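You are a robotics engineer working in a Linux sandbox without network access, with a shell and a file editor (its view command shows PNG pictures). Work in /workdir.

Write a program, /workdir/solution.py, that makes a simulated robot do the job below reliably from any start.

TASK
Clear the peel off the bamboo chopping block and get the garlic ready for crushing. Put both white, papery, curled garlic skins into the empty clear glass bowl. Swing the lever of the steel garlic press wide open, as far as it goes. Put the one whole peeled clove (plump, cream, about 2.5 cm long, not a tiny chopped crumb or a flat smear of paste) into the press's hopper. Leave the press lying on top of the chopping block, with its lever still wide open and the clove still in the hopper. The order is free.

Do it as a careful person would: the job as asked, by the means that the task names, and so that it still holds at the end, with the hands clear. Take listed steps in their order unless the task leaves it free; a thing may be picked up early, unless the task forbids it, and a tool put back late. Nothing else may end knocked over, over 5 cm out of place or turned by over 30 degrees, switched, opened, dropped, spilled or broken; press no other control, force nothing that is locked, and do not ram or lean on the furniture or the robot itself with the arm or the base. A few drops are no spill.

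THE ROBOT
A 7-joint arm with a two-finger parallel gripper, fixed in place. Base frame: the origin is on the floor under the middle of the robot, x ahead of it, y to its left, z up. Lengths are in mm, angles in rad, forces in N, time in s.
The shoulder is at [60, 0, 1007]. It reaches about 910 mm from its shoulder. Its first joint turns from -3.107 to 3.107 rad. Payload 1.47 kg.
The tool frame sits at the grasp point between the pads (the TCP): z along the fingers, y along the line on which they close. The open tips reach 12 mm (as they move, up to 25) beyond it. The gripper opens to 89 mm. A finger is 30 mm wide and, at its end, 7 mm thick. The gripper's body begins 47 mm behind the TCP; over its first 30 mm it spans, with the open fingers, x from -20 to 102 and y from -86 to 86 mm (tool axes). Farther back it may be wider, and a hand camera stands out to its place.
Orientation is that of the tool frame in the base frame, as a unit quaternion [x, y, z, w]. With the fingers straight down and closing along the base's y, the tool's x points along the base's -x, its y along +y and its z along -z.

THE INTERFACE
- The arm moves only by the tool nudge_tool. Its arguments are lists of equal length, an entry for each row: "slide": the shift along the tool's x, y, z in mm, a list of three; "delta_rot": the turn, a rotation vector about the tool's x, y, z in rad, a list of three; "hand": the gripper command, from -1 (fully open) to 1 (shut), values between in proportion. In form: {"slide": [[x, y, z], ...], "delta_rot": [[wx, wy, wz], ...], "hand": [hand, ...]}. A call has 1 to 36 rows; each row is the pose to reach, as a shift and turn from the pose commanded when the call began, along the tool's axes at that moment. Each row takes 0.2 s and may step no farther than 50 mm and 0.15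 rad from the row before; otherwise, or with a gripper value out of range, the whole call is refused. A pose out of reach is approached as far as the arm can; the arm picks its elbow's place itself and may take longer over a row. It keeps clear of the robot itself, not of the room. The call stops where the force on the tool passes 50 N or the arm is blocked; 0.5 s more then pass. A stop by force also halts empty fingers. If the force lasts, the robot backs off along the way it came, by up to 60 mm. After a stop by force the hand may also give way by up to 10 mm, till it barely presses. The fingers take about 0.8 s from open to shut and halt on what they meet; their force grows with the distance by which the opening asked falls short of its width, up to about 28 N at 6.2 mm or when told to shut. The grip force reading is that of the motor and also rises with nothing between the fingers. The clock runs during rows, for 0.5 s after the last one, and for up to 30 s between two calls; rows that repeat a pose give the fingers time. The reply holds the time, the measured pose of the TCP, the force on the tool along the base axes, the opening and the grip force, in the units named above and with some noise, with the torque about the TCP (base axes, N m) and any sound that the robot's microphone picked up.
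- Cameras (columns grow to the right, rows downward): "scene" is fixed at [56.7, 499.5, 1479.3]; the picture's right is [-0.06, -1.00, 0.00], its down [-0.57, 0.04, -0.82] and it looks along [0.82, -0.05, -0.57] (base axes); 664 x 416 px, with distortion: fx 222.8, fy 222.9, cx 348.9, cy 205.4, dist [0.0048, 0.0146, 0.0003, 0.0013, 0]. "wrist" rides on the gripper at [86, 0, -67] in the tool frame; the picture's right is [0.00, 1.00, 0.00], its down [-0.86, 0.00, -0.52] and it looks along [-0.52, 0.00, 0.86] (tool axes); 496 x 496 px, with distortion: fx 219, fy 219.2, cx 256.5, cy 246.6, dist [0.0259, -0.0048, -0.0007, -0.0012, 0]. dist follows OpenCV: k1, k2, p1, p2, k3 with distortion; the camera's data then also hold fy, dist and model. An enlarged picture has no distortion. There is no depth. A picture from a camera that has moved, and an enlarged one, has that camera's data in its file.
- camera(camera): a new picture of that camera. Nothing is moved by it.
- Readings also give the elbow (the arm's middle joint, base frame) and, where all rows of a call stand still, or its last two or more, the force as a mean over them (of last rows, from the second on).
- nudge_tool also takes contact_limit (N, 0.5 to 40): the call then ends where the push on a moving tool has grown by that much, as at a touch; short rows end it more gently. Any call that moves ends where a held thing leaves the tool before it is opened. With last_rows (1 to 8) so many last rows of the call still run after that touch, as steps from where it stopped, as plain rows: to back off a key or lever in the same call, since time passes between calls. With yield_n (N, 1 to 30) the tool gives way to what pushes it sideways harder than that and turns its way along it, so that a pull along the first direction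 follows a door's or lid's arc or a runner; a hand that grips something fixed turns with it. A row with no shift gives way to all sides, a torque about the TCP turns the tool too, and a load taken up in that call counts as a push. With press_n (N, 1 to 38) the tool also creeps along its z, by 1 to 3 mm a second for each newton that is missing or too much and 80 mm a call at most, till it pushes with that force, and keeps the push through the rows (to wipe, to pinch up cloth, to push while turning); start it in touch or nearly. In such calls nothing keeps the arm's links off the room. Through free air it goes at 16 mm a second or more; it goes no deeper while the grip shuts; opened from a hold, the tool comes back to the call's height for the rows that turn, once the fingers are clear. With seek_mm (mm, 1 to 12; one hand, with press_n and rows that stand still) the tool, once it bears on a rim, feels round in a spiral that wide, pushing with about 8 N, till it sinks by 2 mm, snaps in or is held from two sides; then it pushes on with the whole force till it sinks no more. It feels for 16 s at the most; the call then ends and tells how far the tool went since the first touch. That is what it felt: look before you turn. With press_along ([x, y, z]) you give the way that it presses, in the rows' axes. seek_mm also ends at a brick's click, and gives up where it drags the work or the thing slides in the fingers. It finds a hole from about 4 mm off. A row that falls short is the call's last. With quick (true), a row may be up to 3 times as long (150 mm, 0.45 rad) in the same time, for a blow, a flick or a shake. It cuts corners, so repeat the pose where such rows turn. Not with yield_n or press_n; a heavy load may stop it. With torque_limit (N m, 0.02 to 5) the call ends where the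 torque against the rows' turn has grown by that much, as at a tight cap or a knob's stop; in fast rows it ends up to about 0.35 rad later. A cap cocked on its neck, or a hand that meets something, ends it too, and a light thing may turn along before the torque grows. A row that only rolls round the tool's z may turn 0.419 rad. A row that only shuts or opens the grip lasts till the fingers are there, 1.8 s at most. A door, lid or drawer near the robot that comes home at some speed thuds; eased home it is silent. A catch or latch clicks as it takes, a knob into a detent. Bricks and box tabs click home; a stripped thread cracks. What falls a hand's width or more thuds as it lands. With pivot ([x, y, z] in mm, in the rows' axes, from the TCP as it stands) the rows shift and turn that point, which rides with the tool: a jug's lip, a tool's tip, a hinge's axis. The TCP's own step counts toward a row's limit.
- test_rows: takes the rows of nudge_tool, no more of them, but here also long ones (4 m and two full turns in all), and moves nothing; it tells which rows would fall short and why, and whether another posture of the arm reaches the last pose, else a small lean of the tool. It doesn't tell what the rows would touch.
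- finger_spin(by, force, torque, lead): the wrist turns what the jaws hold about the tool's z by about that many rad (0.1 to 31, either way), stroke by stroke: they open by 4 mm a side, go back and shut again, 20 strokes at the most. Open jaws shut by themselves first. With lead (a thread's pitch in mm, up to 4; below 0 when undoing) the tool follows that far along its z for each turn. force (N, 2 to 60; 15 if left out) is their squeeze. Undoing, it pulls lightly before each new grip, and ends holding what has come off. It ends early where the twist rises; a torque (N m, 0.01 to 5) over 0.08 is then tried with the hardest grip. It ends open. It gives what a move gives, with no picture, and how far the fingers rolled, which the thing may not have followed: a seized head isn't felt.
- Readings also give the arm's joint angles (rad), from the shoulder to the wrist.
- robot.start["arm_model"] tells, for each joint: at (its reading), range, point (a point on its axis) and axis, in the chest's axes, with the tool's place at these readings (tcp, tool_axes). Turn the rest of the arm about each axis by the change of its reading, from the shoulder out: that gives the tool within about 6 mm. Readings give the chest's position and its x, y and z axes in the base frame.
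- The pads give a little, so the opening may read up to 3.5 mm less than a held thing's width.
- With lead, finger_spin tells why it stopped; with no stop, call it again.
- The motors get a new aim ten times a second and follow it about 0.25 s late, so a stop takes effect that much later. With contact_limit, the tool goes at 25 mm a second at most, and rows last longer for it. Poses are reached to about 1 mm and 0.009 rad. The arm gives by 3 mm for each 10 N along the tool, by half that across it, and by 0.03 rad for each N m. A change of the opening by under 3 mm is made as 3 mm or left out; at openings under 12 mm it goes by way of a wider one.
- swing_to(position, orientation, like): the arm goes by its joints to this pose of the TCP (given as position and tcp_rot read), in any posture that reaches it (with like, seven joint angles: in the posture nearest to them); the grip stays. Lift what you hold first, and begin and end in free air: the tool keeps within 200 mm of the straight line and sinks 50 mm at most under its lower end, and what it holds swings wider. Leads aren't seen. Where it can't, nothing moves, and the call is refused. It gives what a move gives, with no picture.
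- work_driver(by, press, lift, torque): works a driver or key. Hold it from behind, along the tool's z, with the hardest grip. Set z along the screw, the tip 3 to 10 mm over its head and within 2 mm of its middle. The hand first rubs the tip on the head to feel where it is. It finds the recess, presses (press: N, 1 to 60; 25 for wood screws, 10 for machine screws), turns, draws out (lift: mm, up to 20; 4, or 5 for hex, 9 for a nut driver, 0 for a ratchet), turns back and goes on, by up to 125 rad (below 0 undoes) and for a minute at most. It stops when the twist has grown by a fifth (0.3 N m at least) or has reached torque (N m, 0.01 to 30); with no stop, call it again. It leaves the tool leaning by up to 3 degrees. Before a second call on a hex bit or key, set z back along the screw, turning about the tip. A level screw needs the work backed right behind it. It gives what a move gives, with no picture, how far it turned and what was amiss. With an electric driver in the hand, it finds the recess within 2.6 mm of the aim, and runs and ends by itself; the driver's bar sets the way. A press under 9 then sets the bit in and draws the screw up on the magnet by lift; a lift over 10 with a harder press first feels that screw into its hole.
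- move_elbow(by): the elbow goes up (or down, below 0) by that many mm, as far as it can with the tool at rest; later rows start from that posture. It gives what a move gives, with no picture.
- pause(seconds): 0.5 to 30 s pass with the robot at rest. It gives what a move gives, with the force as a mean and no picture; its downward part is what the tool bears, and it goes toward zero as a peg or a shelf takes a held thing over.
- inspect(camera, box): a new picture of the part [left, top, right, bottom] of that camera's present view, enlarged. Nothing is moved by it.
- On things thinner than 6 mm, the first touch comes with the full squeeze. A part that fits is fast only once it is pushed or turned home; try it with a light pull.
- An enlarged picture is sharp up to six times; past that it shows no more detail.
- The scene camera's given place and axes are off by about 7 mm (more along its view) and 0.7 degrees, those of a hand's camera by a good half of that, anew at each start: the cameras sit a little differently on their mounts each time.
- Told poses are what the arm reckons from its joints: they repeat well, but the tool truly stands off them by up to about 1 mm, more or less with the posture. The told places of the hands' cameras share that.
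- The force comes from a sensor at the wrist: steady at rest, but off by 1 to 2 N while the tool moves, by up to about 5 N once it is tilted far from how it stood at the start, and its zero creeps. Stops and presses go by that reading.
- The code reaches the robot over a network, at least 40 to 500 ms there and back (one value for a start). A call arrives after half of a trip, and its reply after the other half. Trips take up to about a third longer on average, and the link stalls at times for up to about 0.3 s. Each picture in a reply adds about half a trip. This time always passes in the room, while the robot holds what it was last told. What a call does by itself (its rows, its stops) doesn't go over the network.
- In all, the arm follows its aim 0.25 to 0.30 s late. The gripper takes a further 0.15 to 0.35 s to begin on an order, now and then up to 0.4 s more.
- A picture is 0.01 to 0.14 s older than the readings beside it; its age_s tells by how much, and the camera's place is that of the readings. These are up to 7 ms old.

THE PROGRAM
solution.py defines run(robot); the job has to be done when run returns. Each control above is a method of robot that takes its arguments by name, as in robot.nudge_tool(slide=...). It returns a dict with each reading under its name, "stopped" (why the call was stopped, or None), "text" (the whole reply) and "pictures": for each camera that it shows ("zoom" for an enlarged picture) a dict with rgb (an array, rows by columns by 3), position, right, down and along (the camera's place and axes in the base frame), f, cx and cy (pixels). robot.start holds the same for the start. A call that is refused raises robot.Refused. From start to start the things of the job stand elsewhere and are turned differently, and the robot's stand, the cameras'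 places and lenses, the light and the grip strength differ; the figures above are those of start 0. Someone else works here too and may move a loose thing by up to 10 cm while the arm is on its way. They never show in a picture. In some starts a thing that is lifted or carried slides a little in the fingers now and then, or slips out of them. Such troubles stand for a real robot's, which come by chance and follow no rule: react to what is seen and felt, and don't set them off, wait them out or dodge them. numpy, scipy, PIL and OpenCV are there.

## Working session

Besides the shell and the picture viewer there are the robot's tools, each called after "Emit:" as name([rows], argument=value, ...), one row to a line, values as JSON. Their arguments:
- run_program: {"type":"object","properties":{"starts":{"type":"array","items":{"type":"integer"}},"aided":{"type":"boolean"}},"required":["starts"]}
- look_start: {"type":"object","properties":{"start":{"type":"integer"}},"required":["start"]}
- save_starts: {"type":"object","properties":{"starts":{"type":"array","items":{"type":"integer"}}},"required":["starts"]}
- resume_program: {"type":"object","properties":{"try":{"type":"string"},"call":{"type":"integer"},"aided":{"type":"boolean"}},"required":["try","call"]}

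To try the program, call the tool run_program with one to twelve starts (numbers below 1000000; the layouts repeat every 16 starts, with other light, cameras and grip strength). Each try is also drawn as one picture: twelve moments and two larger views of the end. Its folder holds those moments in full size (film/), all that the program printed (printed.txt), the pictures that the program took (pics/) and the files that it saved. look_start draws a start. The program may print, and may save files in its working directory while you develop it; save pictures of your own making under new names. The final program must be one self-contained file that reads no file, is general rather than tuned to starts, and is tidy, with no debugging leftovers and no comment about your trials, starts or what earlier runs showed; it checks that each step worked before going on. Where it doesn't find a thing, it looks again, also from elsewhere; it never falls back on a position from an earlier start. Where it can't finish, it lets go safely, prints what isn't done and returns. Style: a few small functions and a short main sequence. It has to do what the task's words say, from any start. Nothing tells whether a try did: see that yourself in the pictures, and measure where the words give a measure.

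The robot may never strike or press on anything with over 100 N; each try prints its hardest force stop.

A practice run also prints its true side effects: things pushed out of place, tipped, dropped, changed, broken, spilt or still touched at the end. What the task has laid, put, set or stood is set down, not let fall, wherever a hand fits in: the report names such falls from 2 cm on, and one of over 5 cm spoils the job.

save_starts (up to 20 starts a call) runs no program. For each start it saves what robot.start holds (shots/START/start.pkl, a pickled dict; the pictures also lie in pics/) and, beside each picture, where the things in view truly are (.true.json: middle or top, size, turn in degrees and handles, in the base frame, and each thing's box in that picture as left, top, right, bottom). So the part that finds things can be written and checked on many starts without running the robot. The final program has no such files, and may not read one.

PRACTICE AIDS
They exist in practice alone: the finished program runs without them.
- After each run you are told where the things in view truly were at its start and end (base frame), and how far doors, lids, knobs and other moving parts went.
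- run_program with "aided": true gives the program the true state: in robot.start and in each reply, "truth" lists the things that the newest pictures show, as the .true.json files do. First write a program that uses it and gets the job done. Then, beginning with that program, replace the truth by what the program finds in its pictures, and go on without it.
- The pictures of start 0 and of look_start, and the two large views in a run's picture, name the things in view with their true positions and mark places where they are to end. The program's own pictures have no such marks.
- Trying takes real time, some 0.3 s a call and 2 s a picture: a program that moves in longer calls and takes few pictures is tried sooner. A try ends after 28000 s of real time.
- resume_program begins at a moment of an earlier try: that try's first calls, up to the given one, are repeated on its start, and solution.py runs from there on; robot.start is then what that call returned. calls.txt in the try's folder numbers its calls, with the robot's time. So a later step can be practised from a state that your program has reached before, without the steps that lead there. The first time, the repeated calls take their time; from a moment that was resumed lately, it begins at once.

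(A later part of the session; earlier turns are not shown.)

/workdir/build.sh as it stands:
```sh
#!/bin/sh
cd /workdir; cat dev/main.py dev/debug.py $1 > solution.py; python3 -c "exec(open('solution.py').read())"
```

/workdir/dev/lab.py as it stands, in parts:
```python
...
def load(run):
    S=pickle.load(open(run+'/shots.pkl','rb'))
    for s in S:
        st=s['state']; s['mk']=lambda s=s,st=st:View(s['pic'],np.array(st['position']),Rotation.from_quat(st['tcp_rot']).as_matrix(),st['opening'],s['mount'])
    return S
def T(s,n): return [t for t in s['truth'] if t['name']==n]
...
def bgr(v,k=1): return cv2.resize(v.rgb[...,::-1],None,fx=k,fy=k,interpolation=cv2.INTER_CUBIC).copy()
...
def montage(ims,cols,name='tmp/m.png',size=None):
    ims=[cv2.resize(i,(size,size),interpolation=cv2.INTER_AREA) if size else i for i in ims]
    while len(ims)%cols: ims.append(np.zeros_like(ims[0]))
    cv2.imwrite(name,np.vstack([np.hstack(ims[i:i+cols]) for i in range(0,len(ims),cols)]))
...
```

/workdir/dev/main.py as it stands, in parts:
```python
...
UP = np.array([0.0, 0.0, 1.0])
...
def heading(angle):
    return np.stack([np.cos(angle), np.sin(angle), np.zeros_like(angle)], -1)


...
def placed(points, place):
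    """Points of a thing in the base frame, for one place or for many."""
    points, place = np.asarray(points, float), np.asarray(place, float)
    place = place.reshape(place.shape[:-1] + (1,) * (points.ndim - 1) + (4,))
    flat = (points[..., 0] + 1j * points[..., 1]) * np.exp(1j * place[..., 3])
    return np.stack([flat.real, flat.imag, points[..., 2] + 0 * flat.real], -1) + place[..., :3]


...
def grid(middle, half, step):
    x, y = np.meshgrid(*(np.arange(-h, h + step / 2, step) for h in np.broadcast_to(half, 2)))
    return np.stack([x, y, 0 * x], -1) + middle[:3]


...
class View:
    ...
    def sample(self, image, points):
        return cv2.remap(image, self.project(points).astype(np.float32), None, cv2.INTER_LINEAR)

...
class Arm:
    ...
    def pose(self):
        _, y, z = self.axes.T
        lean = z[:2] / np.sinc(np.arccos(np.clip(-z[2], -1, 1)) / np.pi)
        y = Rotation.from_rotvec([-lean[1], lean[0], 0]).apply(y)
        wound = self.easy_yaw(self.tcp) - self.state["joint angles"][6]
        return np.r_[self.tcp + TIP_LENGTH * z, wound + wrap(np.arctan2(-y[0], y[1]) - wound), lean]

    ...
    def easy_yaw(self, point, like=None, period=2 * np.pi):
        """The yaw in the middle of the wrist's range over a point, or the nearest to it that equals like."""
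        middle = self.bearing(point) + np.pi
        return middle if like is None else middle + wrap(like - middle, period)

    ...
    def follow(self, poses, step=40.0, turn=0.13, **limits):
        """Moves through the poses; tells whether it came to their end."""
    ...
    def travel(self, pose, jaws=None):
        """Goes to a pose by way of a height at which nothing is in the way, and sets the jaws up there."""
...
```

Emit:
run_program(starts=[1000,1001,1002,1003,1004,1005,1006,1007,1008,1009,1010,1011], aided=true)

```text
start 1000: the program ran to its end; ended at 326 s after 190 calls; force stops 0; side effects: none; picture: runs/025_start1000/film.png
truly, at the start (base frame, mm): garlic skin middle [742.0, 164.0, 929.0], turned 16.0 degrees; glass scraps bowl middle [770.0, -50.0, 913.0], turned -90.0 degrees; garlic skin middle [754.0, 128.0, 931.0], turned 110.0 degrees; garlic press lever middle [600.0, -207.0, 916.0], turned to -0.0 degrees (shut 0.0, open 140.0); peeled garlic clove middle [668.0, 274.0, 930.0], turned -90.0 degrees; garlic press hopper top [600.0, -149.0, 885.0], turned -90.0 degrees; garlic press middle [600.0, -212.0, 901.0], turned -90.0 degrees; chopping block top top [668.0, 274.0, 923.0], turned -90.0 degrees; garlic paste middle [522.0, 213.0, 925.0]
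truly, at the end (base frame, mm): garlic skin middle [752.0, -50.0, 891.0], turned 16.0 degrees; glass scraps bowl middle [770.0, -50.0, 913.0], turned -90.0 degrees; garlic skin middle [788.0, -53.0, 893.0], turned -174.0 degrees; garlic press lever middle [628.0, 27.0, 1012.0], turned to 140.0 degrees (shut 0.0, open 140.0); peeled garlic clove middle [617.0, 114.0, 935.0], turned -68.0 degrees; garlic press hopper top [613.0, 114.0, 927.0], turned 100.0 degrees; garlic press middle [602.0, 176.0, 944.0], turned 100.0 degrees; chopping block top top [668.0, 274.0, 923.0], turned -90.0 degrees; crumb of garlic middle [552.0, 168.0, 925.0], turned -90.0 degrees; crumb of garlic middle [528.0, 193.0, 925.0], turned -90.0 degrees; garlic paste middle [522.0, 213.0, 925.0]; garlic paste middle [539.0, 251.0, 925.0]; garlic paste middle [510.0, 281.0, 924.0]; crumb of garlic middle [566.0, 298.0, 926.0], turned -90.0 degrees; crumb of garlic middle [554.0, 314.0, 925.0], turned -90.0 degrees; crumb of garlic middle [566.0, 333.0, 927.0], turned -90.0 degrees
truly, parts that move: garlic press lever turns from 0 (shut) to 140 (open) degrees: -0 at the start, -0 to 140 on the way, 140 at the end; top utensil unit drawer slides from 0 (shut) to 475 (open) mm: 0 at the start, 0 to 0 on the way, 0 at the end
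Setback: what was carried slipped out.
Done: both skins in the bowl, the press on the block, the lever wide open, the clove in the hopper.
end 322s, 40 pictures, elbow (1103.0, 217.2) q [1.1 1.1 0.6 2.2 1.3 2.2 2. ] swings 30 104s

start 1001: the program ran to its end; ended at 329 s after 173 calls; force stops 0; side effects: none; picture: runs/025_start1001/film.png
truly, at the start (base frame, mm): garlic skin middle [460.0, -26.0, 929.0], turned 38.0 degrees; glass scraps bowl middle [620.0, -150.0, 913.0], turned -90.0 degrees; garlic skin middle [628.0, 242.0, 931.0], turned -142.0 degrees; garlic press lever middle [476.0, -215.0, 916.0], turned to -0.0 degrees (shut 0.0, open 140.0); peeled garlic clove middle [517.0, 174.0, 930.0], turned -90.0 degrees; garlic press hopper top [499.0, -162.0, 885.0], turned -113.0 degrees; garlic press middle [474.0, -220.0, 901.0], turned -113.0 degrees; chopping block top top [518.0, 174.0, 923.0], turned -90.0 degrees
truly, at the end (base frame, mm): garlic skin middle [604.0, -145.0, 891.0], turned 1.0 degrees; glass scraps bowl middle [620.0, -150.0, 913.0], turned -90.0 degrees; garlic skin middle [639.0, -155.0, 893.0], turned 177.0 degrees; garlic press lever middle [445.0, 386.0, 1012.0], turned to 140.0 degrees (shut 0.0, open 140.0); peeled garlic clove middle [505.0, 322.0, 933.0], turned 5.0 degrees; garlic press hopper top [501.0, 318.0, 927.0], turned -50.0 degrees; garlic press middle [542.0, 270.0, 944.0], turned -50.0 degrees; chopping block top top [518.0, 174.0, 923.0], turned -90.0 degrees; crumb of garlic middle [415.0, 233.0, 927.0], turned -90.0 degrees; crumb of garlic middle [404.0, 214.0, 925.0], turned -90.0 degrees; crumb of garlic middle [416.0, 198.0, 926.0], turned -90.0 degrees; garlic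 paste middle [360.0, 181.0, 924.0]; garlic paste middle [389.0, 152.0, 925.0]; garlic paste middle [372.0, 113.0, 925.0]; crumb of garlic middle [402.0, 68.0, 925.0], turned -90.0 degrees; bamboo chopping block middle [518.0, 174.0, 901.0], turned -90.0 degrees
truly, parts that move: garlic press lever turns from 0 (shut) to 140 (open) degrees: -0 at the start, -0 to 140 on the way, 140 at the end; plus key slides from 0 (shut) to 2 (open) mm: -0 at the start, -0 to -0 on the way, -0 at the end; front right zone key slides from 0 (shut) to 2 (open) mm: -0 at the start, -0 to -0 on the way, -0 at the end; back right zone key slides from 0 (shut) to 2 (open) mm: -0 at the start, -0 to -0 on the way, -0 at the end; front left zone key slides from 0 (shut) to 2 (open) mm: -0 at the start, -0 to -0 on the way, -0 at the end; back left zone key slides from 0 (shut) to 2 (open) mm: -0 at the start, -0 to -0 on the way, -0 at the end; hob power key slides from 0 (shut) to 2 (open) mm: -0 at the start, -0 to -0 on the way, -0 at the end; minus key slides from 0 (shut) to 2 (open) mm: -0 at the start, -0 to -0 on the way, -0 at the end
Setback: the press is no longer where it was.
Done: both skins in the bowl, the press on the block, the lever wide open, the clove in the hopper.
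end 324s, 36 pictures, elbow (1093.9, 341.0) q [1.3 1.1 0.8 2.4 1.5 2.3 2. ] swings 27 111s

start 1002: the program ran to its end; ended at 372 s after 206 calls; force stops 0; side effects: garlic press was dropped, not set down; garlic press lever was not taken as far as it goes; garlic press was let fall 6 cm into its place; picture: runs/025_start1002/film.png
truly, at the start (base frame, mm): garlic skin middle [495.0, 187.0, 929.0], turned 110.0 degrees; glass scraps bowl middle [559.0, -265.0, 913.0], turned 165.0 degrees; garlic skin middle [618.0, 182.0, 931.0], turned 145.0 degrees; garlic press lever middle [376.0, -197.0, 916.0], turned to -0.0 degrees (shut 0.0, open 140.0); peeled garlic clove middle [467.0, 124.0, 930.0], turned -90.0 degrees; garlic press hopper top [419.0, -158.0, 885.0], turned -138.0 degrees; garlic press middle [372.0, -200.0, 901.0], turned -138.0 degrees; chopping block top top [468.0, 124.0, 923.0], turned -90.0 degrees; crumb of garlic middle [366.0, 148.0, 926.0], turned -90.0 degrees; garlic paste middle [339.0, 102.0, 925.0]; crumb of garlic middle [354.0, 164.0, 925.0], turned -90.0 degrees; crumb of garlic middle [365.0, 183.0, 927.0], turned -90.0 degrees; crumb of garlic middle [351.0, 18.0, 925.0], turned -90.0 degrees; bamboo chopping block middle [468.0, 124.0, 901.0], turned -90.0 degrees; garlic paste middle [322.0, 63.0, 925.0]; crumb of garlic middle [328.0, 43.0, 925.0], turned -90.0 degrees
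truly, at the end (base frame, mm): garlic skin middle [543.0, -257.0, 891.0], turned -10.0 degrees; glass scraps bowl middle [559.0, -265.0, 913.0], turned 165.0 degrees; garlic skin middle [575.0, -274.0, 893.0], turned 162.0 degrees; garlic press lever middle [418.0, -229.0, 895.0], turned to 1.2 degrees (shut 0.0, open 140.0); peeled garlic clove middle [467.0, 124.0, 930.0], turned -90.0 degrees; garlic press hopper top [440.0, -166.0, 898.0], turned -139.0 degrees; garlic press middle [403.0, -220.0, 895.0], turned -139.0 degrees; chopping block top top [468.0, 124.0, 923.0], turned -90.0 degrees; crumb of garlic middle [352.0, 18.0, 925.0], turned -90.0 degrees; crumb of garlic middle [328.0, 43.0, 925.0], turned -90.0 degrees; garlic paste middle [322.0, 63.0, 925.0]; garlic paste middle [339.0, 102.0, 925.0]; silicone spatula middle [695.0, -320.0, 886.0], turned 91.0 degrees; bamboo chopping block middle [468.0, 124.0, 901.0], turned -90.0 degrees; crumb of garlic middle [366.0, 148.0, 926.0], turned -90.0 degrees; garlic paste middle [310.0, 131.0, 924.0]
truly, parts that move: garlic press lever turns from 0 (shut) to 140 (open) degrees: -0 at the start, -0 to 2.9 on the way, 1.2 at the end; hob power key slides from 0 (shut) to 2 (open) mm: -0 at the start, -0 to -0 on the way, -0 at the end; salt mill top turns from 0 (shut) to 360 (open) degrees: 0 at the start, 0 to 0 on the way, 0 at the end
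Setback: what was carried slipped out.
Setback: the press is no longer where it was.
Setback: the fingers landed on the press.
Not done: the press on the block, the lever wide open, the clove in the hopper.
end 372s, 48 pictures, elbow (1144.0, -201.8) q [1.  1.3 0.4 2.5 0.4 1.9 2.2] swings 27 129s

start 1003: the program ran to its end; ended at 279 s after 149 calls; force stops 0; side effects: none; picture: runs/025_start1003/film.png
truly, at the start (base frame, mm): garlic skin middle [563.0, 246.0, 929.0], turned 161.0 degrees; glass scraps bowl middle [652.0, -240.0, 913.0], turned -124.0 degrees; garlic skin middle [479.0, 128.0, 931.0], turned -49.0 degrees; garlic press lever middle [461.0, -351.0, 916.0], turned to -0.0 degrees (shut 0.0, open 140.0); peeled garlic clove middle [567.0, 174.0, 930.0], turned -90.0 degrees; garlic press hopper top [474.0, -295.0, 885.0], turned -103.0 degrees; garlic press middle [460.0, -356.0, 901.0], turned -103.0 degrees; chopping block top top [568.0, 174.0, 923.0], turned -90.0 degrees
truly, at the end (base frame, mm): garlic skin middle [664.0, -246.0, 891.0], turned 168.0 degrees; glass scraps bowl middle [652.0, -240.0, 913.0], turned -124.0 degrees; garlic skin middle [637.0, -237.0, 893.0], turned -13.0 degrees; garlic press lever middle [465.0, -29.0, 1012.0], turned to 140.0 degrees (shut 0.0, open 140.0); peeled garlic clove middle [480.0, 55.0, 935.0], turned -34.0 degrees; garlic press hopper top [483.0, 58.0, 927.0], turned 79.0 degrees; garlic press middle [495.0, 120.0, 944.0], turned 79.0 degrees; chopping block top top [568.0, 174.0, 923.0], turned -90.0 degrees; crumb of garlic middle [428.0, 93.0, 925.0], turned -90.0 degrees; garlic paste middle [422.0, 113.0, 925.0]; crumb of garlic middle [452.0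, 68.0, 925.0], turned -90.0 degrees; garlic paste middle [439.0, 151.0, 925.0]; garlic paste middle [410.0, 181.0, 924.0]; crumb of garlic middle [466.0, 198.0, 926.0], turned -90.0 degrees; crumb of garlic middle [454.0, 214.0, 925.0], turned -90.0 degrees; crumb of garlic middle [466.0, 233.0, 927.0], turned -90.0 degrees
truly, parts that move: garlic press lever turns from 0 (shut) to 140 (open) degrees: -0 at the start, -0 to 140 on the way, 140 at the end; hob power key slides from 0 (shut) to 2 (open) mm: -0 at the start, -0 to -0 on the way, -0 at the end; top utensil unit drawer slides from 0 (shut) to 475 (open) mm: 0 at the start, 0 to 0 on the way, 0 at the end; dial turns from 0 (shut) to 355 (open) degrees: 0 at the start, 0 to 0 on the way, 0 at the end; second utensil unit drawer slides from 0 (shut) to 475 (open) mm: 0 at the start, 0 to 0 on the way, 0 at the end
Done: both skins in the bowl, the press on the block, the lever wide open, the clove in the hopper.
end 275s, 31 pictures, elbow (1100.2, 238.0) q [1.1 1.1 1.6 2.4 0.6 2.3 2.2] swings 23 93s

start 1004: the program ran to its end; ended at 298 s after 147 calls; force stops 0; side effects: none; picture: runs/025_start1004/film.png
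truly, at the start (base frame, mm): garlic skin middle [628.0, -33.0, 929.0], turned 144.0 degrees; glass scraps bowl middle [709.0, -230.0, 913.0], turned -114.0 degrees; garlic skin middle [578.0, -1.0, 931.0], turned -89.0 degrees; garlic press lever middle [497.0, -294.0, 916.0], turned to -0.0 degrees (shut 0.0, open 140.0); peeled garlic clove middle [617.0, 174.0, 930.0], turned -90.0 degrees; garlic press hopper top [474.0, -347.0, 885.0], turned 67.0 degrees; garlic press middle [499.0, -289.0, 901.0], turned 67.0 degrees; chopping block top top [618.0, 174.0, 923.0], turned -90.0 degrees
truly, at the end (base frame, mm): garlic skin middle [718.0, -233.0, 891.0], turned 179.0 degrees; glass scraps bowl middle [709.0, -230.0, 913.0], turned -114.0 degrees; garlic skin middle [692.0, -223.0, 893.0], turned 166.0 degrees; garlic press lever middle [573.0, -31.0, 1012.0], turned to 140.0 degrees (shut 0.0, open 140.0); peeled garlic clove middle [566.0, 49.0, 935.0], turned -41.0 degrees; garlic press hopper top [568.0, 57.0, 927.0], turned 94.0 degrees; garlic press middle [564.0, 120.0, 944.0], turned 94.0 degrees; chopping block top top [618.0, 174.0, 923.0], turned -90.0 degrees; crumb of garlic middle [478.0, 93.0, 925.0], turned -90.0 degrees; garlic paste middle [472.0, 113.0, 925.0]; crumb of garlic middle [502.0, 68.0, 925.0], turned -90.0 degrees; garlic paste middle [489.0, 151.0, 925.0]; garlic paste middle [460.0, 181.0, 924.0]; crumb of garlic middle [516.0, 198.0, 926.0], turned -90.0 degrees; crumb of garlic middle [504.0, 214.0, 925.0], turned -90.0 degrees; crumb of garlic middle [516.0, 233.0, 927.0], turned -90.0 degrees
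truly, parts that move: garlic press lever turns from 0 (shut) to 140 (open) degrees: -0 at the start, -0 to 140 on the way, 140 at the end; plus key slides from 0 (shut) to 2 (open) mm: -0 at the start, -0 to -0 on the way, -0 at the end; minus key slides from 0 (shut) to 2 (open) mm: -0 at the start, -0 to -0 on the way, -0 at the end; hob power key slides from 0 (shut) to 2 (open) mm: -0 at the start, -0 to -0 on the way, -0 at the end; top utensil unit drawer slides from 0 (shut) to 475 (open) mm: 0 at the start, 0 to 0 on the way, 0 at the end; second utensil unit drawer slides from 0 (shut) to 475 (open) mm: 0 at the start, 0 to 0 on the way, 0 at the end
Done: both skins in the bowl, the press on the block, the lever wide open, the clove in the hopper.
end 293s, 31 pictures, elbow (1121.1, 319.0) q [1.  1.  0.4 2.3 1.4 2.4 2.2] swings 23 100s

start 1005: the program ran to its end; ended at 245 s after 147 calls; force stops 0; side effects: none; picture: runs/025_start1005/film.png
truly, at the start (base frame, mm): garlic skin middle [579.0, 380.0, 929.0], turned 29.0 degrees; glass scraps bowl middle [557.0, -56.0, 913.0], turned 93.0 degrees; garlic skin middle [518.0, 100.0, 931.0], turned -33.0 degrees; garlic press lever middle [560.0, -265.0, 917.0], turned to -0.0 degrees (shut 0.0, open 140.0); peeled garlic clove middle [518.0, 274.0, 930.0], turned -90.0 degrees; garlic press hopper top [513.0, -297.0, 885.0], turned 34.0 degrees; garlic press middle [565.0, -262.0, 901.0], turned 34.0 degrees; chopping block top top [518.0, 274.0, 923.0], turned -90.0 degrees; crumb of garlic middle [402.0, 168.0, 925.0], turned -90.0 degrees; kitchen paper sheet middle [490.0, -380.0, 880.0], its own corners [[379.0, -276.0, 880.0], [391.0, -495.0, 880.0], [600.0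, -484.0, 880.0], [589.0, -265.0, 880.0]], 100% lying open; crumb of garlic middle [378.0, 193.0, 925.0], turned -90.0 degrees; garlic paste middle [372.0, 213.0, 925.0]
truly, at the end (base frame, mm): garlic skin middle [579.0, -56.0, 892.0], turned 19.0 degrees; glass scraps bowl middle [557.0, -56.0, 913.0], turned 93.0 degrees; garlic skin middle [541.0, -55.0, 893.0], turned 3.0 degrees; garlic press lever middle [349.0, 480.0, 1012.0], turned to 140.0 degrees (shut 0.0, open 140.0); peeled garlic clove middle [428.0, 424.0, 937.0], turned 10.0 degrees; garlic press hopper top [420.0, 428.0, 927.0], turned -36.0 degrees; garlic press middle [471.0, 391.0, 944.0], turned -36.0 degrees; chopping block top top [518.0, 274.0, 923.0], turned -90.0 degrees; garlic paste middle [360.0, 281.0, 924.0]; crumb of garlic middle [404.0, 314.0, 925.0], turned -90.0 degrees; crumb of garlic middle [416.0, 333.0, 927.0], turned -90.0 degrees; crumb of garlic middle [416.0, 298.0, 926.0], turned -90.0 degrees; garlic paste middle [389.0, 252.0, 925.0]; garlic paste middle [372.0, 213.0, 925.0]; crumb of garlic middle [378.0, 193.0, 925.0], turned -90.0 degrees; crumb of garlic middle [402.0, 168.0, 925.0], turned -90.0 degrees
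truly, parts that move: garlic press lever turns from 0 (shut) to 140 (open) degrees: -0 at the start, -0 to 140 on the way, 140 at the end; dial turns from 0 (shut) to 355 (open) degrees: 0 at the start, 0 to 0 on the way, 0 at the end; hob power key slides from 0 (shut) to 2 (open) mm: -0 at the start, -0 to -0 on the way, -0 at the end; minus key slides from 0 (shut) to 2 (open) mm: -0 at the start, -0 to -0 on the way, -0 at the end
Done: both skins in the bowl, the press on the block, the lever wide open, the clove in the hopper.
end 241s, 31 pictures, elbow (1096.2, 342.1) q [1.6 1.1 0.7 2.3 1.4 2.2 2.1] swings 23 81s

start 1006: the program ran to its end; ended at 569 s after 388 calls; force stops 0; side effects: none; picture: runs/025_start1006/film.png
truly, at the start (base frame, mm): garlic skin middle [474.0, -37.0, 929.0], turned -147.0 degrees; glass scraps bowl middle [577.0, -188.0, 913.0], turned -88.0 degrees; garlic skin middle [623.0, 151.0, 931.0], turned 0.0 degrees; garlic press lever middle [496.0, -374.0, 917.0], turned to -0.0 degrees (shut 0.0, open 140.0); peeled garlic clove middle [517.0, 124.0, 930.0], turned -90.0 degrees; garlic press hopper top [457.0, -417.0, 885.0], turned 48.0 degrees; garlic press middle [499.0, -370.0, 901.0], turned 48.0 degrees; chopping block top top [518.0, 124.0, 923.0], turned -90.0 degrees; garlic paste middle [389.0, 102.0, 925.0]; garlic paste middle [360.0, 131.0, 924.0]; crumb of garlic middle [416.0, 148.0, 926.0], turned -90.0 degrees; garlic paste middle [372.0, 63.0, 925.0]; crumb of garlic middle [404.0, 164.0, 925.0], turned -90.0 degrees; crumb of garlic middle [415.0, 183.0, 927.0], turned -90.0 degrees; crumb of garlic middle [378.0, 43.0, 925.0], turned -90.0 degrees; bamboo chopping block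 middle [518.0, 124.0, 901.0], turned -90.0 degrees
truly, at the end (base frame, mm): garlic skin middle [561.0, -183.0, 891.0], turned 172.0 degrees; glass scraps bowl middle [577.0, -188.0, 913.0], turned -88.0 degrees; garlic skin middle [591.0, -194.0, 893.0], turned -17.0 degrees; garlic press lever middle [458.0, 300.0, 1012.0], turned to 140.0 degrees (shut 0.0, open 140.0); peeled garlic clove middle [391.0, 76.0, 930.0], turned 116.0 degrees; garlic press hopper top [501.0, 222.0, 927.0], turned -61.0 degrees; garlic press middle [531.0, 167.0, 944.0], turned -61.0 degrees; chopping block top top [518.0, 124.0, 923.0], turned -90.0 degrees; crumb of garlic middle [416.0, 183.0, 927.0], turned -90.0 degrees; bamboo chopping block middle [518.0, 124.0, 901.0], turned -90.0 degrees; crumb of garlic middle [416.0, 148.0, 926.0], turned -90.0 degrees; crumb of garlic middle [404.0, 164.0, 925.0], turned -90.0 degrees; garlic paste middle [389.0, 101.0, 925.0]; garlic paste middle [360.0, 131.0, 924.0]; garlic paste middle [372.0, 63.0, 925.0]; hob power key middle [445.0, 495.0, 885.0], slid to -0.0 (shut 0.0, open 2.0)
truly, parts that move: garlic press lever turns from 0 (shut) to 140 (open) degrees: -0 at the start, -0 to 140 on the way, 140 at the end; second utensil unit drawer slides from 0 (shut) to 475 (open) mm: 0 at the start, 0 to 0 on the way, 0 at the end; hob power key slides from 0 (shut) to 2 (open) mm: -0 at the start, -0 to -0 on the way, -0 at the end; minus key slides from 0 (shut) to 2 (open) mm: -0 at the start, -0 to -0 on the way, -0 at the end; plus key slides from 0 (shut) to 2 (open) mm: -0 at the start, -0 to -0 on the way, -0 at the end; front right zone key slides from 0 (shut) to 2 (open) mm: -0 at the start, -0 to -0 on the way, -0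 at the end; back right zone key slides from 0 (shut) to 2 (open) mm: -0 at the start, -0 to -0 on the way, -0 at the end; front left zone key slides from 0 (shut) to 2 (open) mm: -0 at the start, -0 to -0 on the way, -0 at the end
Setback: what was carried slipped out.
Setback: the clove is no longer where it was.
Not done: the clove in the hopper.
end 570s, 104 pictures, elbow (1101.0, 336.0) q [1.4 1.2 0.6 2.5 1.3 2.3 2.2] swings 88 272s

start 1007: the program ran to its end; ended at 426 s after 245 calls; force stops 0; side effects: none; picture: runs/025_start1007/film.png
truly, at the start (base frame, mm): garlic skin middle [524.0, 351.0, 929.0], turned 130.0 degrees; glass scraps bowl middle [584.0, -68.0, 913.0], turned 94.0 degrees; garlic skin middle [603.0, 240.0, 931.0], turned -80.0 degrees; garlic press lever middle [463.0, -58.0, 916.0], turned to -0.0 degrees (shut 0.0, open 140.0); peeled garlic clove middle [518.0, 274.0, 930.0], turned -90.0 degrees; garlic press hopper top [459.0, -1.0, 885.0], turned -86.0 degrees; garlic press middle [463.0, -64.0, 901.0], turned -86.0 degrees; chopping block top top [518.0, 274.0, 923.0], turned -90.0 degrees; garlic paste middle [360.0, 281.0, 924.0]; garlic paste middle [372.0, 213.0, 925.0]; garlic paste middle [389.0, 252.0, 925.0]; crumb of garlic middle [378.0, 193.0, 925.0], turned -90.0 degrees; crumb of garlic middle [416.0, 298.0, 926.0], turned -90.0 degrees; crumb of garlic middle [404.0, 314.0, 925.0], turned -90.0 degrees; crumb of garlic middle [415.0, 333.0, 927.0], turned -90.0 degrees; bamboo chopping block middle [518.0, 274.0, 901.0], turned -90.0 degrees
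truly, at the end (base frame, mm): garlic skin middle [574.0, -67.0, 890.0], turned 19.0 degrees; glass scraps bowl middle [584.0, -68.0, 913.0], turned 94.0 degrees; garlic skin middle [603.0, -71.0, 893.0], turned -171.0 degrees; garlic press lever middle [346.0, 280.0, 1012.0], turned to 140.0 degrees (shut 0.0, open 140.0); peeled garlic clove middle [421.0, 227.0, 933.0], turned 43.0 degrees; garlic press hopper top [418.0, 229.0, 927.0], turned -35.0 degrees; garlic press middle [470.0, 192.0, 944.0], turned -35.0 degrees; chopping block top top [518.0, 274.0, 923.0], turned -90.0 degrees; crumb of garlic middle [378.0, 193.0, 925.0], turned -90.0 degrees; crumb of garlic middle [402.0, 168.0, 925.0], turned -90.0 degrees; garlic paste middle [372.0, 213.0, 925.0]; garlic paste middle [389.0, 251.0, 925.0]; garlic paste middle [360.0, 281.0, 924.0]; crumb of garlic middle [416.0, 298.0, 926.0], turned -90.0 degrees; crumb of garlic middle [404.0, 314.0, 925.0], turned -90.0 degrees; crumb of garlic middle [416.0, 333.0, 927.0], turned -90.0 degrees
truly, parts that move: garlic press lever turns from 0 (shut) to 140 (open) degrees: -0 at the start, -0 to 140 on the way, 140 at the end
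Setback: what was carried slipped out.
Setback: no skin was found.
Not done: both skins in the bowl.
end 421s, 60 pictures, elbow (1114.9, 333.0) q [1.4 1.1 2.  2.4 0.9 2.2 2.3] swings 51 179s

start 1008: the program ran to its end; ended at 269 s after 165 calls; force stops 0; side effects: none; picture: runs/025_start1008/film.png
truly, at the start (base frame, mm): garlic skin middle [738.0, 218.0, 929.0], turned 116.0 degrees; glass scraps bowl middle [709.0, -84.0, 913.0], turned -90.0 degrees; garlic skin middle [574.0, 294.0, 931.0], turned 179.0 degrees; garlic press lever middle [563.0, -265.0, 916.0], turned to -0.0 degrees (shut 0.0, open 140.0); peeled garlic clove middle [617.0, 274.0, 930.0], turned -90.0 degrees; garlic press hopper top [613.0, -237.0, 884.0], turned -151.0 degrees; garlic press middle [558.0, -268.0, 901.0], turned -151.0 degrees; chopping block top top [617.0, 274.0, 923.0], turned -90.0 degrees; crumb of garlic middle [478.0, 193.0, 925.0], turned -90.0 degrees; garlic paste middle [472.0, 213.0, 925.0]; garlic paste middle [489.0, 252.0, 925.0]; garlic paste middle [460.0, 281.0, 924.0]; crumb of garlic middle [516.0, 298.0, 926.0], turned -90.0 degrees; crumb of garlic middle [504.0, 314.0, 925.0], turned -90.0 degrees; crumb of garlic middle [515.0, 333.0, 927.0], turned -90.0 degrees; bamboo chopping block middle [617.0, 274.0, 901.0], turned -90.0 degrees
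truly, at the end (base frame, mm): garlic skin middle [693.0, -81.0, 891.0], turned -153.0 degrees; glass scraps bowl middle [709.0, -84.0, 913.0], turned -90.0 degrees; garlic skin middle [724.0, -87.0, 893.0], turned -177.0 degrees; garlic press lever middle [560.0, 26.0, 1012.0], turned to 140.0 degrees (shut 0.0, open 140.0); peeled garlic clove middle [558.0, 117.0, 935.0], turned -80.0 degrees; garlic press hopper top [554.0, 115.0, 927.0], turned 94.0 degrees; garlic press middle [550.0, 177.0, 944.0], turned 94.0 degrees; chopping block top top [618.0, 274.0, 923.0], turned -90.0 degrees; crumb of garlic middle [502.0, 168.0, 925.0], turned -90.0 degrees; crumb of garlic middle [478.0, 193.0, 925.0], turned -90.0 degrees; garlic paste middle [472.0, 213.0, 925.0]; garlic paste middle [489.0, 252.0, 925.0]; garlic paste middle [460.0, 281.0, 924.0]; crumb of garlic middle [516.0, 298.0, 926.0], turned -90.0 degrees; crumb of garlic middle [504.0, 314.0, 925.0], turned -90.0 degrees; crumb of garlic middle [515.0, 333.0, 927.0], turned -90.0 degrees
truly, parts that move: garlic press lever turns from 0 (shut) to 140 (open) degrees: -0 at the start, -0 to 140 on the way, 140 at the end; dial turns from 0 (shut) to 355 (open) degrees: 0 at the start, 0 to 0 on the way, 0 at the end
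Setback: what was carried slipped out.
Done: both skins in the bowl, the press on the block, the lever wide open, the clove in the hopper.
end 264s, 36 pictures, elbow (1101.0, 214.8) q [1.2 1.1 0.6 2.3 1.4 2.4 2.1] swings 27 95s

start 1009: the program ran to its end; ended at 257 s after 147 calls; force stops 0; side effects: none; picture: runs/025_start1009/film.png
truly, at the start (base frame, mm): garlic skin middle [523.0, 136.0, 929.0], turned 40.0 degrees; glass scraps bowl middle [603.0, -27.0, 913.0], turned 114.0 degrees; garlic skin middle [583.0, 365.0, 931.0], turned 172.0 degrees; garlic press lever middle [518.0, -187.0, 916.0], turned to -0.0 degrees (shut 0.0, open 140.0); peeled garlic clove middle [518.0, 324.0, 930.0], turned -90.0 degrees; garlic press hopper top [461.0, -195.0, 885.0], turned 8.0 degrees; garlic press middle [523.0, -187.0, 901.0], turned 8.0 degrees; chopping block top top [518.0, 324.0, 923.0], turned -90.0 degrees; garlic paste middle [372.0, 263.0, 925.0]; garlic paste middle [389.0, 302.0, 925.0]; garlic paste middle [360.0, 331.0, 924.0]; crumb of garlic middle [416.0, 348.0, 926.0], turned -90.0 degrees; crumb of garlic middle [404.0, 364.0, 925.0], turned -90.0 degrees
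truly, at the end (base frame, mm): garlic skin middle [624.0, -26.0, 891.0], turned 16.0 degrees; glass scraps bowl middle [603.0, -27.0, 913.0], turned 114.0 degrees; garlic skin middle [589.0, -26.0, 893.0], turned -176.0 degrees; garlic press lever middle [446.0, 88.0, 1012.0], turned to 140.0 degrees (shut 0.0, open 140.0); peeled garlic clove middle [445.0, 169.0, 937.0], turned -73.0 degrees; garlic press hopper top [448.0, 177.0, 927.0], turned 89.0 degrees; garlic press middle [449.0, 240.0, 944.0], turned 89.0 degrees; chopping block top top [518.0, 324.0, 923.0], turned -90.0 degrees; crumb of garlic middle [402.0, 218.0, 925.0], turned -90.0 degrees; crumb of garlic middle [378.0, 243.0, 925.0], turned -90.0 degrees; garlic paste middle [372.0, 263.0, 925.0]; garlic paste middle [389.0, 302.0, 925.0]; garlic paste middle [360.0, 331.0, 924.0]; crumb of garlic middle [416.0, 348.0, 926.0], turned -90.0 degrees; crumb of garlic middle [404.0, 364.0, 925.0], turned -90.0 degrees; crumb of garlic middle [416.0, 383.0, 927.0], turned -90.0 degrees
truly, parts that move: garlic press lever turns from 0 (shut) to 140 (open) degrees: -0 at the start, -0 to 140 on the way, 140 at the end; dial turns from 0 (shut) to 355 (open) degrees: 0 at the start, 0 to 0 on the way, 0 at the end
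Done: both skins in the bowl, the press on the block, the lever wide open, the clove in the hopper.
end 253s, 31 pictures, elbow (1111.8, 182.0) q [1.3 1.  1.6 2.4 0.6 2.2 2.3] swings 22 80s

start 1010: the program ran to its end; ended at 282 s after 147 calls; force stops 0; side effects: none; picture: runs/025_start1010/film.png
truly, at the start (base frame, mm): garlic skin middle [627.0, 50.0, 929.0], turned -98.0 degrees; glass scraps bowl middle [532.0, -163.0, 913.0], turned 114.0 degrees; garlic skin middle [613.0, 132.0, 931.0], turned -180.0 degrees; garlic press lever middle [351.0, -219.0, 916.0], turned to -0.0 degrees (shut 0.0, open 140.0); peeled garlic clove middle [467.0, 224.0, 930.0], turned -90.0 degrees; garlic press hopper top [325.0, -270.0, 885.0], turned 62.0 degrees; garlic press middle [354.0, -214.0, 901.0], turned 62.0 degrees; chopping block top top [468.0, 224.0, 923.0], turned -90.0 degrees; crumb of garlic middle [328.0, 143.0, 925.0], turned -90.0 degrees; garlic paste middle [322.0, 163.0, 925.0]; garlic paste middle [339.0, 202.0, 925.0]; garlic paste middle [310.0, 231.0, 924.0]; crumb of garlic middle [366.0, 248.0, 926.0], turned -90.0 degrees; crumb of garlic middle [354.0, 264.0, 925.0], turned -90.0 degrees; crumb of garlic middle [365.0, 283.0, 927.0], turned -90.0 degrees; bamboo chopping block middle [468.0, 224.0, 901.0], turned -90.0 degrees
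truly, at the end (base frame, mm): garlic skin middle [518.0, -159.0, 891.0], turned 175.0 degrees; glass scraps bowl middle [532.0, -163.0, 913.0], turned 114.0 degrees; garlic skin middle [551.0, -171.0, 893.0], turned 170.0 degrees; garlic press lever middle [365.0, 426.0, 1012.0], turned to 140.0 degrees (shut 0.0, open 140.0); peeled garlic clove middle [435.0, 366.0, 933.0], turned 74.0 degrees; garlic press hopper top [433.0, 370.0, 927.0], turned -40.0 degrees; garlic press middle [482.0, 329.0, 944.0], turned -40.0 degrees; chopping block top top [468.0, 224.0, 923.0], turned -90.0 degrees; crumb of garlic middle [366.0, 283.0, 927.0], turned -90.0 degrees; crumb of garlic middle [354.0, 264.0, 925.0], turned -90.0 degrees; crumb of garlic middle [366.0, 248.0, 926.0], turned -90.0 degrees; garlic paste middle [310.0, 231.0, 924.0]; garlic paste middle [339.0, 202.0, 925.0]; garlic paste middle [322.0, 163.0, 925.0]; bamboo chopping block middle [468.0, 224.0, 901.0], turned -90.0 degrees; hob power key middle [395.0, 595.0, 885.0], slid to -0.0 (shut 0.0, open 2.0)
truly, parts that move: garlic press lever turns from 0 (shut) to 140 (open) degrees: -0 at the start, -0 to 140 on the way, 140 at the end; top utensil unit drawer slides from 0 (shut) to 475 (open) mm: 0 at the start, 0 to 0 on the way, 0 at the end; hob power key slides from 0 (shut) to 2 (open) mm: -0 at the start, -0 to -0 on the way, -0 at the end; minus key slides from 0 (shut) to 2 (open) mm: -0 at the start, -0 to -0 on the way, -0 at the end; plus key slides from 0 (shut) to 2 (open) mm: -0 at the start, -0 to -0 on the way, -0 at the end; front right zone key slides from 0 (shut) to 2 (open) mm: -0 at the start, -0 to -0 on the way, -0 at the end
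Done: both skins in the bowl, the press on the block, the lever wide open, the clove in the hopper.
end 277s, 31 pictures, elbow (1096.1, 343.9) q [1.6 1.2 1.8 2.5 1.5 2.4 2.1] swings 22 89s

start 1011: the program ran to its end; ended at 245 s after 147 calls; force stops 0; side effects: none; picture: runs/025_start1011/film.png
truly, at the start (base frame, mm): garlic skin middle [674.0, 280.0, 929.0], turned 65.0 degrees; glass scraps bowl middle [627.0, -132.0, 913.0], turned 85.0 degrees; garlic skin middle [560.0, 233.0, 931.0], turned -16.0 degrees; garlic press lever middle [441.0, -182.0, 916.0], turned to -0.0 degrees (shut 0.0, open 140.0); peeled garlic clove middle [517.0, 224.0, 930.0], turned -90.0 degrees; garlic press hopper top [498.0, -186.0, 885.0], turned 176.0 degrees; garlic press middle [435.0, -182.0, 901.0], turned 176.0 degrees; chopping block top top [518.0, 224.0, 923.0], turned -90.0 degrees
truly, at the end (base frame, mm): garlic skin middle [645.0, -137.0, 891.0], turned 7.0 degrees; glass scraps bowl middle [627.0, -132.0, 913.0], turned 85.0 degrees; garlic press lever middle [426.0, 426.0, 1012.0], turned to 140.0 degrees (shut 0.0, open 140.0); peeled garlic clove middle [489.0, 366.0, 933.0], turned 88.0 degrees; garlic press hopper top [488.0, 363.0, 927.0], turned -45.0 degrees; garlic press middle [532.0, 318.0, 944.0], turned -45.0 degrees; chopping block top top [518.0, 224.0, 923.0], turned -90.0 degrees; crumb of garlic middle [416.0, 283.0, 927.0], turned -90.0 degrees; crumb of garlic middle [404.0, 264.0, 925.0], turned -90.0 degrees; crumb of garlic middle [416.0, 248.0, 926.0], turned -90.0 degrees; garlic paste middle [360.0, 231.0, 924.0]; garlic paste middle [389.0, 202.0, 925.0]; garlic paste middle [372.0,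 163.0, 925.0]; crumb of garlic middle [402.0, 118.0, 925.0], turned -90.0 degrees; bamboo chopping block middle [518.0, 224.0, 901.0], turned -90.0 degrees; hob power key middle [445.0, 595.0, 885.0], slid to -0.0 (shut 0.0, open 2.0)
truly, parts that move: garlic press lever turns from 0 (shut) to 140 (open) degrees: -0 at the start, -0 to 140 on the way, 140 at the end; salt mill top turns from 0 (shut) to 360 (open) degrees: 0 at the start, 0 to 0 on the way, 0 at the end; minus key slides from 0 (shut) to 2 (open) mm: -0 at the start, -0 to -0 on the way, -0 at the end; hob power key slides from 0 (shut) to 2 (open) mm: -0 at the start, -0 to -0 on the way, -0 at the end; plus key slides from 0 (shut) to 2 (open) mm: -0 at the start, -0 to -0 on the way, -0 at the end; front right zone key slides from 0 (shut) to 2 (open) mm: -0 at the start, -0 to -0 on the way, -0 at the end
Done: both skins in the bowl, the press on the block, the lever wide open, the clove in the hopper.
end 242s, 31 pictures, elbow (1099.0, 342.9) q [1.4 1.1 0.7 2.4 1.4 2.2 2. ] swings 22 77s
```

```bash
cd /workdir && for s in 1000 1001 1002 1006 1007 1008; do echo == $s; grep -E "STOP|~garlic press|~peeled|Setback|pinch|in bowl|False" runs/025_start$s/log.txt | grep -v "loaded" | cut -c1-130 | head -16; done; grep -A14 "slipped" runs/025_start1006/log.txt | cut -c1-150; cat > tmp/a.py <<'E'
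exec(open('/workdir/dev/lab.py').read())
ims=[]
S=load('runs/025_start1006'); Q=[s for s in S if s['tag']=='straddle']; ims+=[bgr(Q[-1]['mk']())]
S=load('runs/025_start1007'); Q=[s for s in S if s['tag']=='count_skins_in_bowl']; ims+=[bgr(Q[-1]['mk']())]
S=load('runs/025_start1002'); Q=[s for s in S if s['tag']=='find_press']; ims+=[bgr(Q[1]['mk']())]
for r in(1005,1009,1011):
    S=load('runs/025_start%d'%r); ims+=[bgr(S[-1]['mk']())]; print([(t['centre'],t['yaw'],t['tilt'],t['size']) for t in T(S[-1],'peeled garlic clove')],T(S[-1],'garlic press hopper'))
montage(ims,3,size=496)
E
python3 tmp/a.py
```

```text
== 1000
   in bowl 0 true 0
   in bowl 0 true 0
   pinch 13.6 19.2 12.7 z 924.0
      STOP row 3: the held thing left the tool; the commande [741. 165. 968.] 12.5 0.1
Setback: what was carried slipped out.
   in bowl 0 true 0
   pinch 10.5 15.3 12.6 z 923.1
   in bowl 1 true 1
   pinch 16.7 20.0 9.1 z 924.0
   in bowl 2 true 2
      ~garlic press now (601.0, 178.0, 944.0) [(100.0, 0)]
   pinch 13.6 17.2 9.1 z 924.9
      ~peeled garlic clove now (658.0, 141.0, 968.0) [(-79.0, 0)]
      ~peeled garlic clove now (617.0, 114.0, 935.0) [(-68.0, 0)]
== 1001
   in bowl 0 true 0
   pinch 10.5 15.1 13.7 z 922.9
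   in bowl 1 true 1
   pinch 16.7 20.3 9.9 z 923.0
   in bowl 2 true 2
      ~garlic press now (544.0, 267.0, 944.0) [(-51.0, 0)]
      ~garlic press now (609.0, 295.0, 944.0) [(-68.0, 0)]
   there? False 0.05 [-4.25  6.5   0.    0.03] err [ -4.6 -93. ] 19.5deg true lever -0.0 tilt 0
Setback: the press is no longer where it was.
      ~garlic press now (544.0, 267.0, 944.0) [(-51.0, 0)]
   pinch 13.6 17.1 11.0 z 924.5
      ~peeled garlic clove now (475.0, 269.0, 968.0) [(-51.0, 0)]
      ~peeled garlic clove now (505.0, 322.0, 933.0) [(5.0, 129)]
== 1002
   in bowl 0 true 0
   pinch 10.5 15.3 14.8 z 922.3
   in bowl 1 true 1
   pinch 16.7 20.1 10.8 z 922.3
   in bowl 2 true 2
      STOP row 6: the held thing left the tool; the commande [ 413. -161.  988.] 0.0 19.3
Setback: what was carried slipped out.
      ~garlic press now (404.0, -218.0, 895.0) [(-148.0, 90)]
   there? False 0.39 [2.25 3.   0.   0.02] err [ -1.5 -21.7] 0.9deg true lever 2.0 tilt 90
Setback: the press is no longer where it was.
Setback: the fingers landed on the press.
Setback: the fingers landed on the press.
   there? False 0.4 [ 2.5   2.    0.   -0.03] err [ -1.9 -21.9] 0.5deg true lever 0.1 tilt 90
Setback: the press is no longer where it was.
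Setback: the fingers landed on the press.
Setback: the fingers landed on the press.
== 1006
   in bowl 0 true 0
   pinch 10.5 15.1 15.4 z 923.5
   in bowl 1 true 1
   pinch 16.7 20.1 11.5 z 923.6
   in bowl 2 true 2
      STOP row 5: the held thing left the tool; the commande [ 462. -412.  972.] 0.0 20.2
Setback: what was carried slipped out.
      ~garlic press now (557.0, 213.0, 944.0) [(-56.0, 0)]
      ~garlic press now (514.0, 157.0, 944.0) [(-90.0, 0)]
      ~peeled garlic clove now (422.0, 88.0, 930.0) [(-116.0, 0)]
Setback: the clove is no longer where it was.
      ~peeled garlic clove now (391.0, 76.0, 930.0) [(116.0, 8)]
Setback: the clove is no longer where it was.
Setback: the clove is no longer where it was.
Setback: the clove is no longer where it was.
      ~garlic press now (531.0, 166.0, 944.0) [(-61.0, 0)]
== 1007
   in bowl 0 true 0
   pinch 16.7 15.2 9.0 z 923.3
   in bowl 1 true 1
   pinch 13.6 19.9 14.7 z 923.4
      STOP row 13: the held thing left the tool; the command [549. 119. 979.] 13.7 0.1
Setback: what was carried slipped out.
   in bowl 1 true 1
   pinch 13.6 18.8 12.9 z 924.9
      STOP row 4: the held thing left the tool; the commande [572. -66. 950.] 13.7 0.1
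Setback: what was carried slipped out.
   in bowl 1 true 2
Setback: no skin was found.
      ~garlic press now (469.0, 191.0, 944.0) [(-36.0, 0)]
   pinch 13.6 17.3 8.8 z 924.8
      ~peeled garlic clove now (463.0, 257.0, 968.0) [(-37.0, 1)]
      ~peeled garlic clove now (421.0, 227.0, 933.0) [(43.0, 129)]
== 1008
   in bowl 0 true 0
   pinch 10.5 14.3 13.1 z 923.2
   in bowl 1 true 1
   in bowl 1 true 1
   pinch 16.7 20.0 9.7 z 923.3
      STOP row 5: the held thing left the tool; the commande [696. -83. 935.] 15.6 0.1
Setback: what was carried slipped out.
   in bowl 2 true 2
      ~garlic press now (550.0, 179.0, 944.0) [(95.0, 0)]
   pinch 13.6 16.9 10.7 z 924.7
      ~peeled garlic clove now (601.0, 137.0, 966.0) [(-85.0, 0)]
      ~peeled garlic clove now (558.0, 117.0, 935.0) [(-80.0, 0)]
Setback: what was carried slipped out.
   press [ 441.07 -433.66  880.02    0.83] 0.57 0.38 lever 0 loaded False err [ 1.7 -0.2] -0.6deg true lever -0.0 tilt 0
[148s #99] move_press [507.59 285.47 923.02   5.31]
   there? True 0.57 [-1.5  -0.25  0.   -0.01] err [0.5 0.6] -1.1deg true lever -0.0 tilt 0
   lower -0.6 [524.9 260.2 928.4] lean 0.3 q7 1.611 open 34.0 28.3
      ~garlic press now (557.0, 213.0, 944.0) [(-56.0, 0)]
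   press [507.35 286.31 923.02   5.32] 0.63 0.53 lever 0 loaded False err [-0.6 -0.1] 0.7deg true lever -0.0 tilt 0
[181s #114] swing_lever
   there? True 0.54 [-2.   0.5  0.  -0. ] err [-2.1 -1.5] 0.6deg true lever -0.0 tilt 0
   press [506.78 286.67 923.02   5.33] 0.69 0.39 lever 138 loaded False err [-1.2 -0.1] 1.2deg true lever 140.0 tilt 0
[212s #127] load_clove
[212s #127] straddle
   bit clove [518. 126. 923.] [25.82 18.49  0.18 -0.05  0.03] sc 13.9 mf 0.0 clove [0.9 1.5] 0
      ~garlic press now (514.0, 157.0, 944.0) [(-90.0, 0)]
      ~peeled garlic clove now (422.0, 88.0, 930.0) [(-116.0, 0)]
[([428.0, 424.0, 937.0], 10.0, 100, [25.0, 17.0, 14.0])] [{'name': 'garlic press hopper', 'top': [420.0, 428.0, 927.0], 'size': [32.0, 28.0], 'yaw': -36.0}]
[([445.0, 169.0, 937.0], -73.0, 101, [25.0, 17.0, 14.0])] [{'name': 'garlic press hopper', 'top': [448.0, 177.0, 927.0], 'size': [32.0, 28.0], 'yaw': 89.0}]
[([489.0, 366.0, 933.0], 88.0, 129, [25.0, 17.0, 14.0])] [{'name': 'garlic press hopper', 'top': [488.0, 363.0, 927.0], 'size': [32.0, 28.0], 'yaw': -45.0}]
```

View /workdir/tmp/m.png

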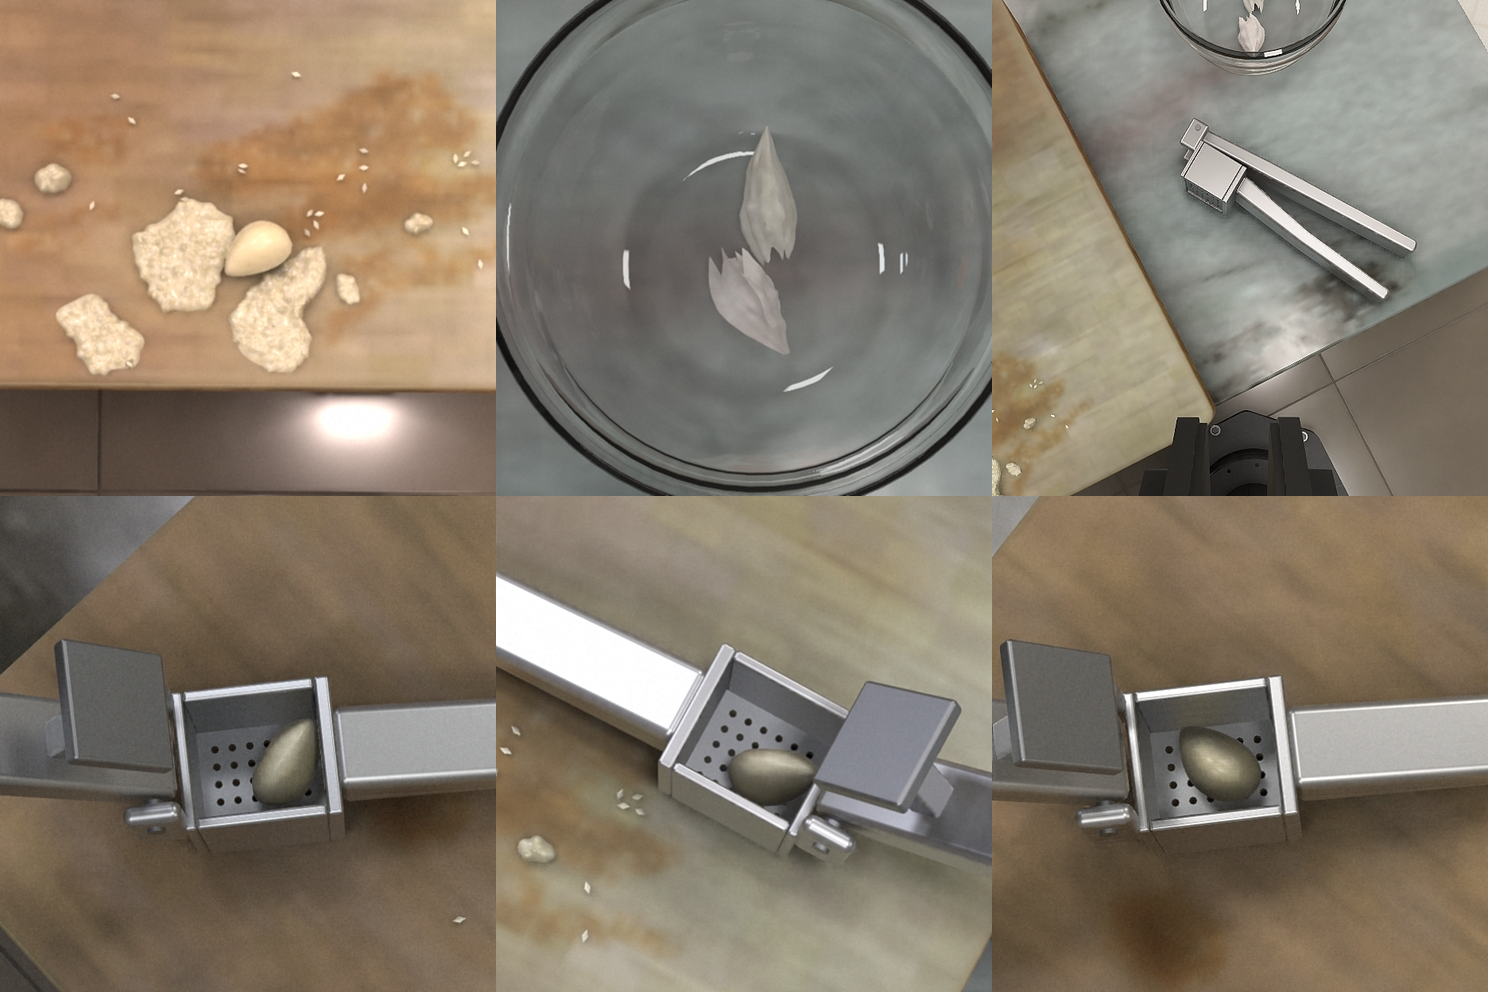

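```bash
cd /workdir && cat > tmp/x1.py <<'E'

def run(robot):
    np.set_printoptions(suppress=True,precision=2,linewidth=200)
    arm=Arm(robot); arm.safe_height=1140
    spot=np.array([600.,274,923])
    for d in (np.pi/2+0.45,0.45):
      for jaws in (28,42):
        for lean in (55,62,68):
            yaw=arm.easy_yaw(spot,d+np.pi/2,np.pi)
            P=lambda z,l:np.r_[spot+z*UP,yaw,np.radians(l)*heading(d)[:2]]
            if lean==55: arm.travel(P(60,0),jaws)
            ok=arm.follow([P(45,lean)]); arm.follow([P(-3,lean)],step=3,contact_limit=2)
            print(round(d,2),jaws,lean,ok,'tips',(arm.pose[:3]-spot),'torque',arm.state['ft_torque'],np.array(arm.state['joint angles']),np.round(arm.state['elbow']))
            arm.follow([P(45,lean)])
        arm.follow([P(60,0)])
E
./build.sh tmp/x1.py; cat > tmp/a.py <<'E'
exec(open('/workdir/dev/lab.py').read())
S=load('runs/025_start1002'); s=[s for s in S if s['tag']=='find_press'][1]; v=s['mk']()
l=T(s,'garlic press lever')[0]; t=T(s,'garlic press')[0]; print(l,t)
place=np.r_[l['pivot'][:2],880,np.radians(t['yaw'])]
ims=[]
for z in(25,31):
    P=placed(grid(np.array([90,15,z]),(110,45),0.2),place); im=v.sample(v.rgb,P)[...,::-1].copy()
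    for x in range(-20,201,20): cv2.line(im,((x+20)*5,0),((x+20)*5,450),(0,0,255),1); cv2.putText(im,str(x),((x+20)*5+2,12),0,0.4,(0,0,255))
    for y in range(-30,61,10): cv2.line(im,(0,(y+30)*5),(1100,(y+30)*5),(0,160,0),1); cv2.putText(im,str(y),(2,(y+30)*5-2),0,0.4,(0,160,0))
    ims.append(im)
cv2.imwrite('tmp/m.png',np.vstack(ims))
E
python3 tmp/a.py
```

```text
{'name': 'garlic press lever', 'centre': [419.0, -230.0, 895.0], 'handles': [[360.0, -274.0, 892.0]], 'moves': 'turns', 'axis': [-0.04, -0.03, 1.0], 'pivot': [487.0, -183.0, 899.0], 'now': 2.0, 'shut_open': [0.0, 140.0]} {'name': 'garlic press', 'centre': [404.0, -218.0, 895.0], 'size': [190.0, 34.0, 42.0], 'yaw': -148.0, 'tilt': 90, 'foot_top_z': [874.0, 916.0]}
```

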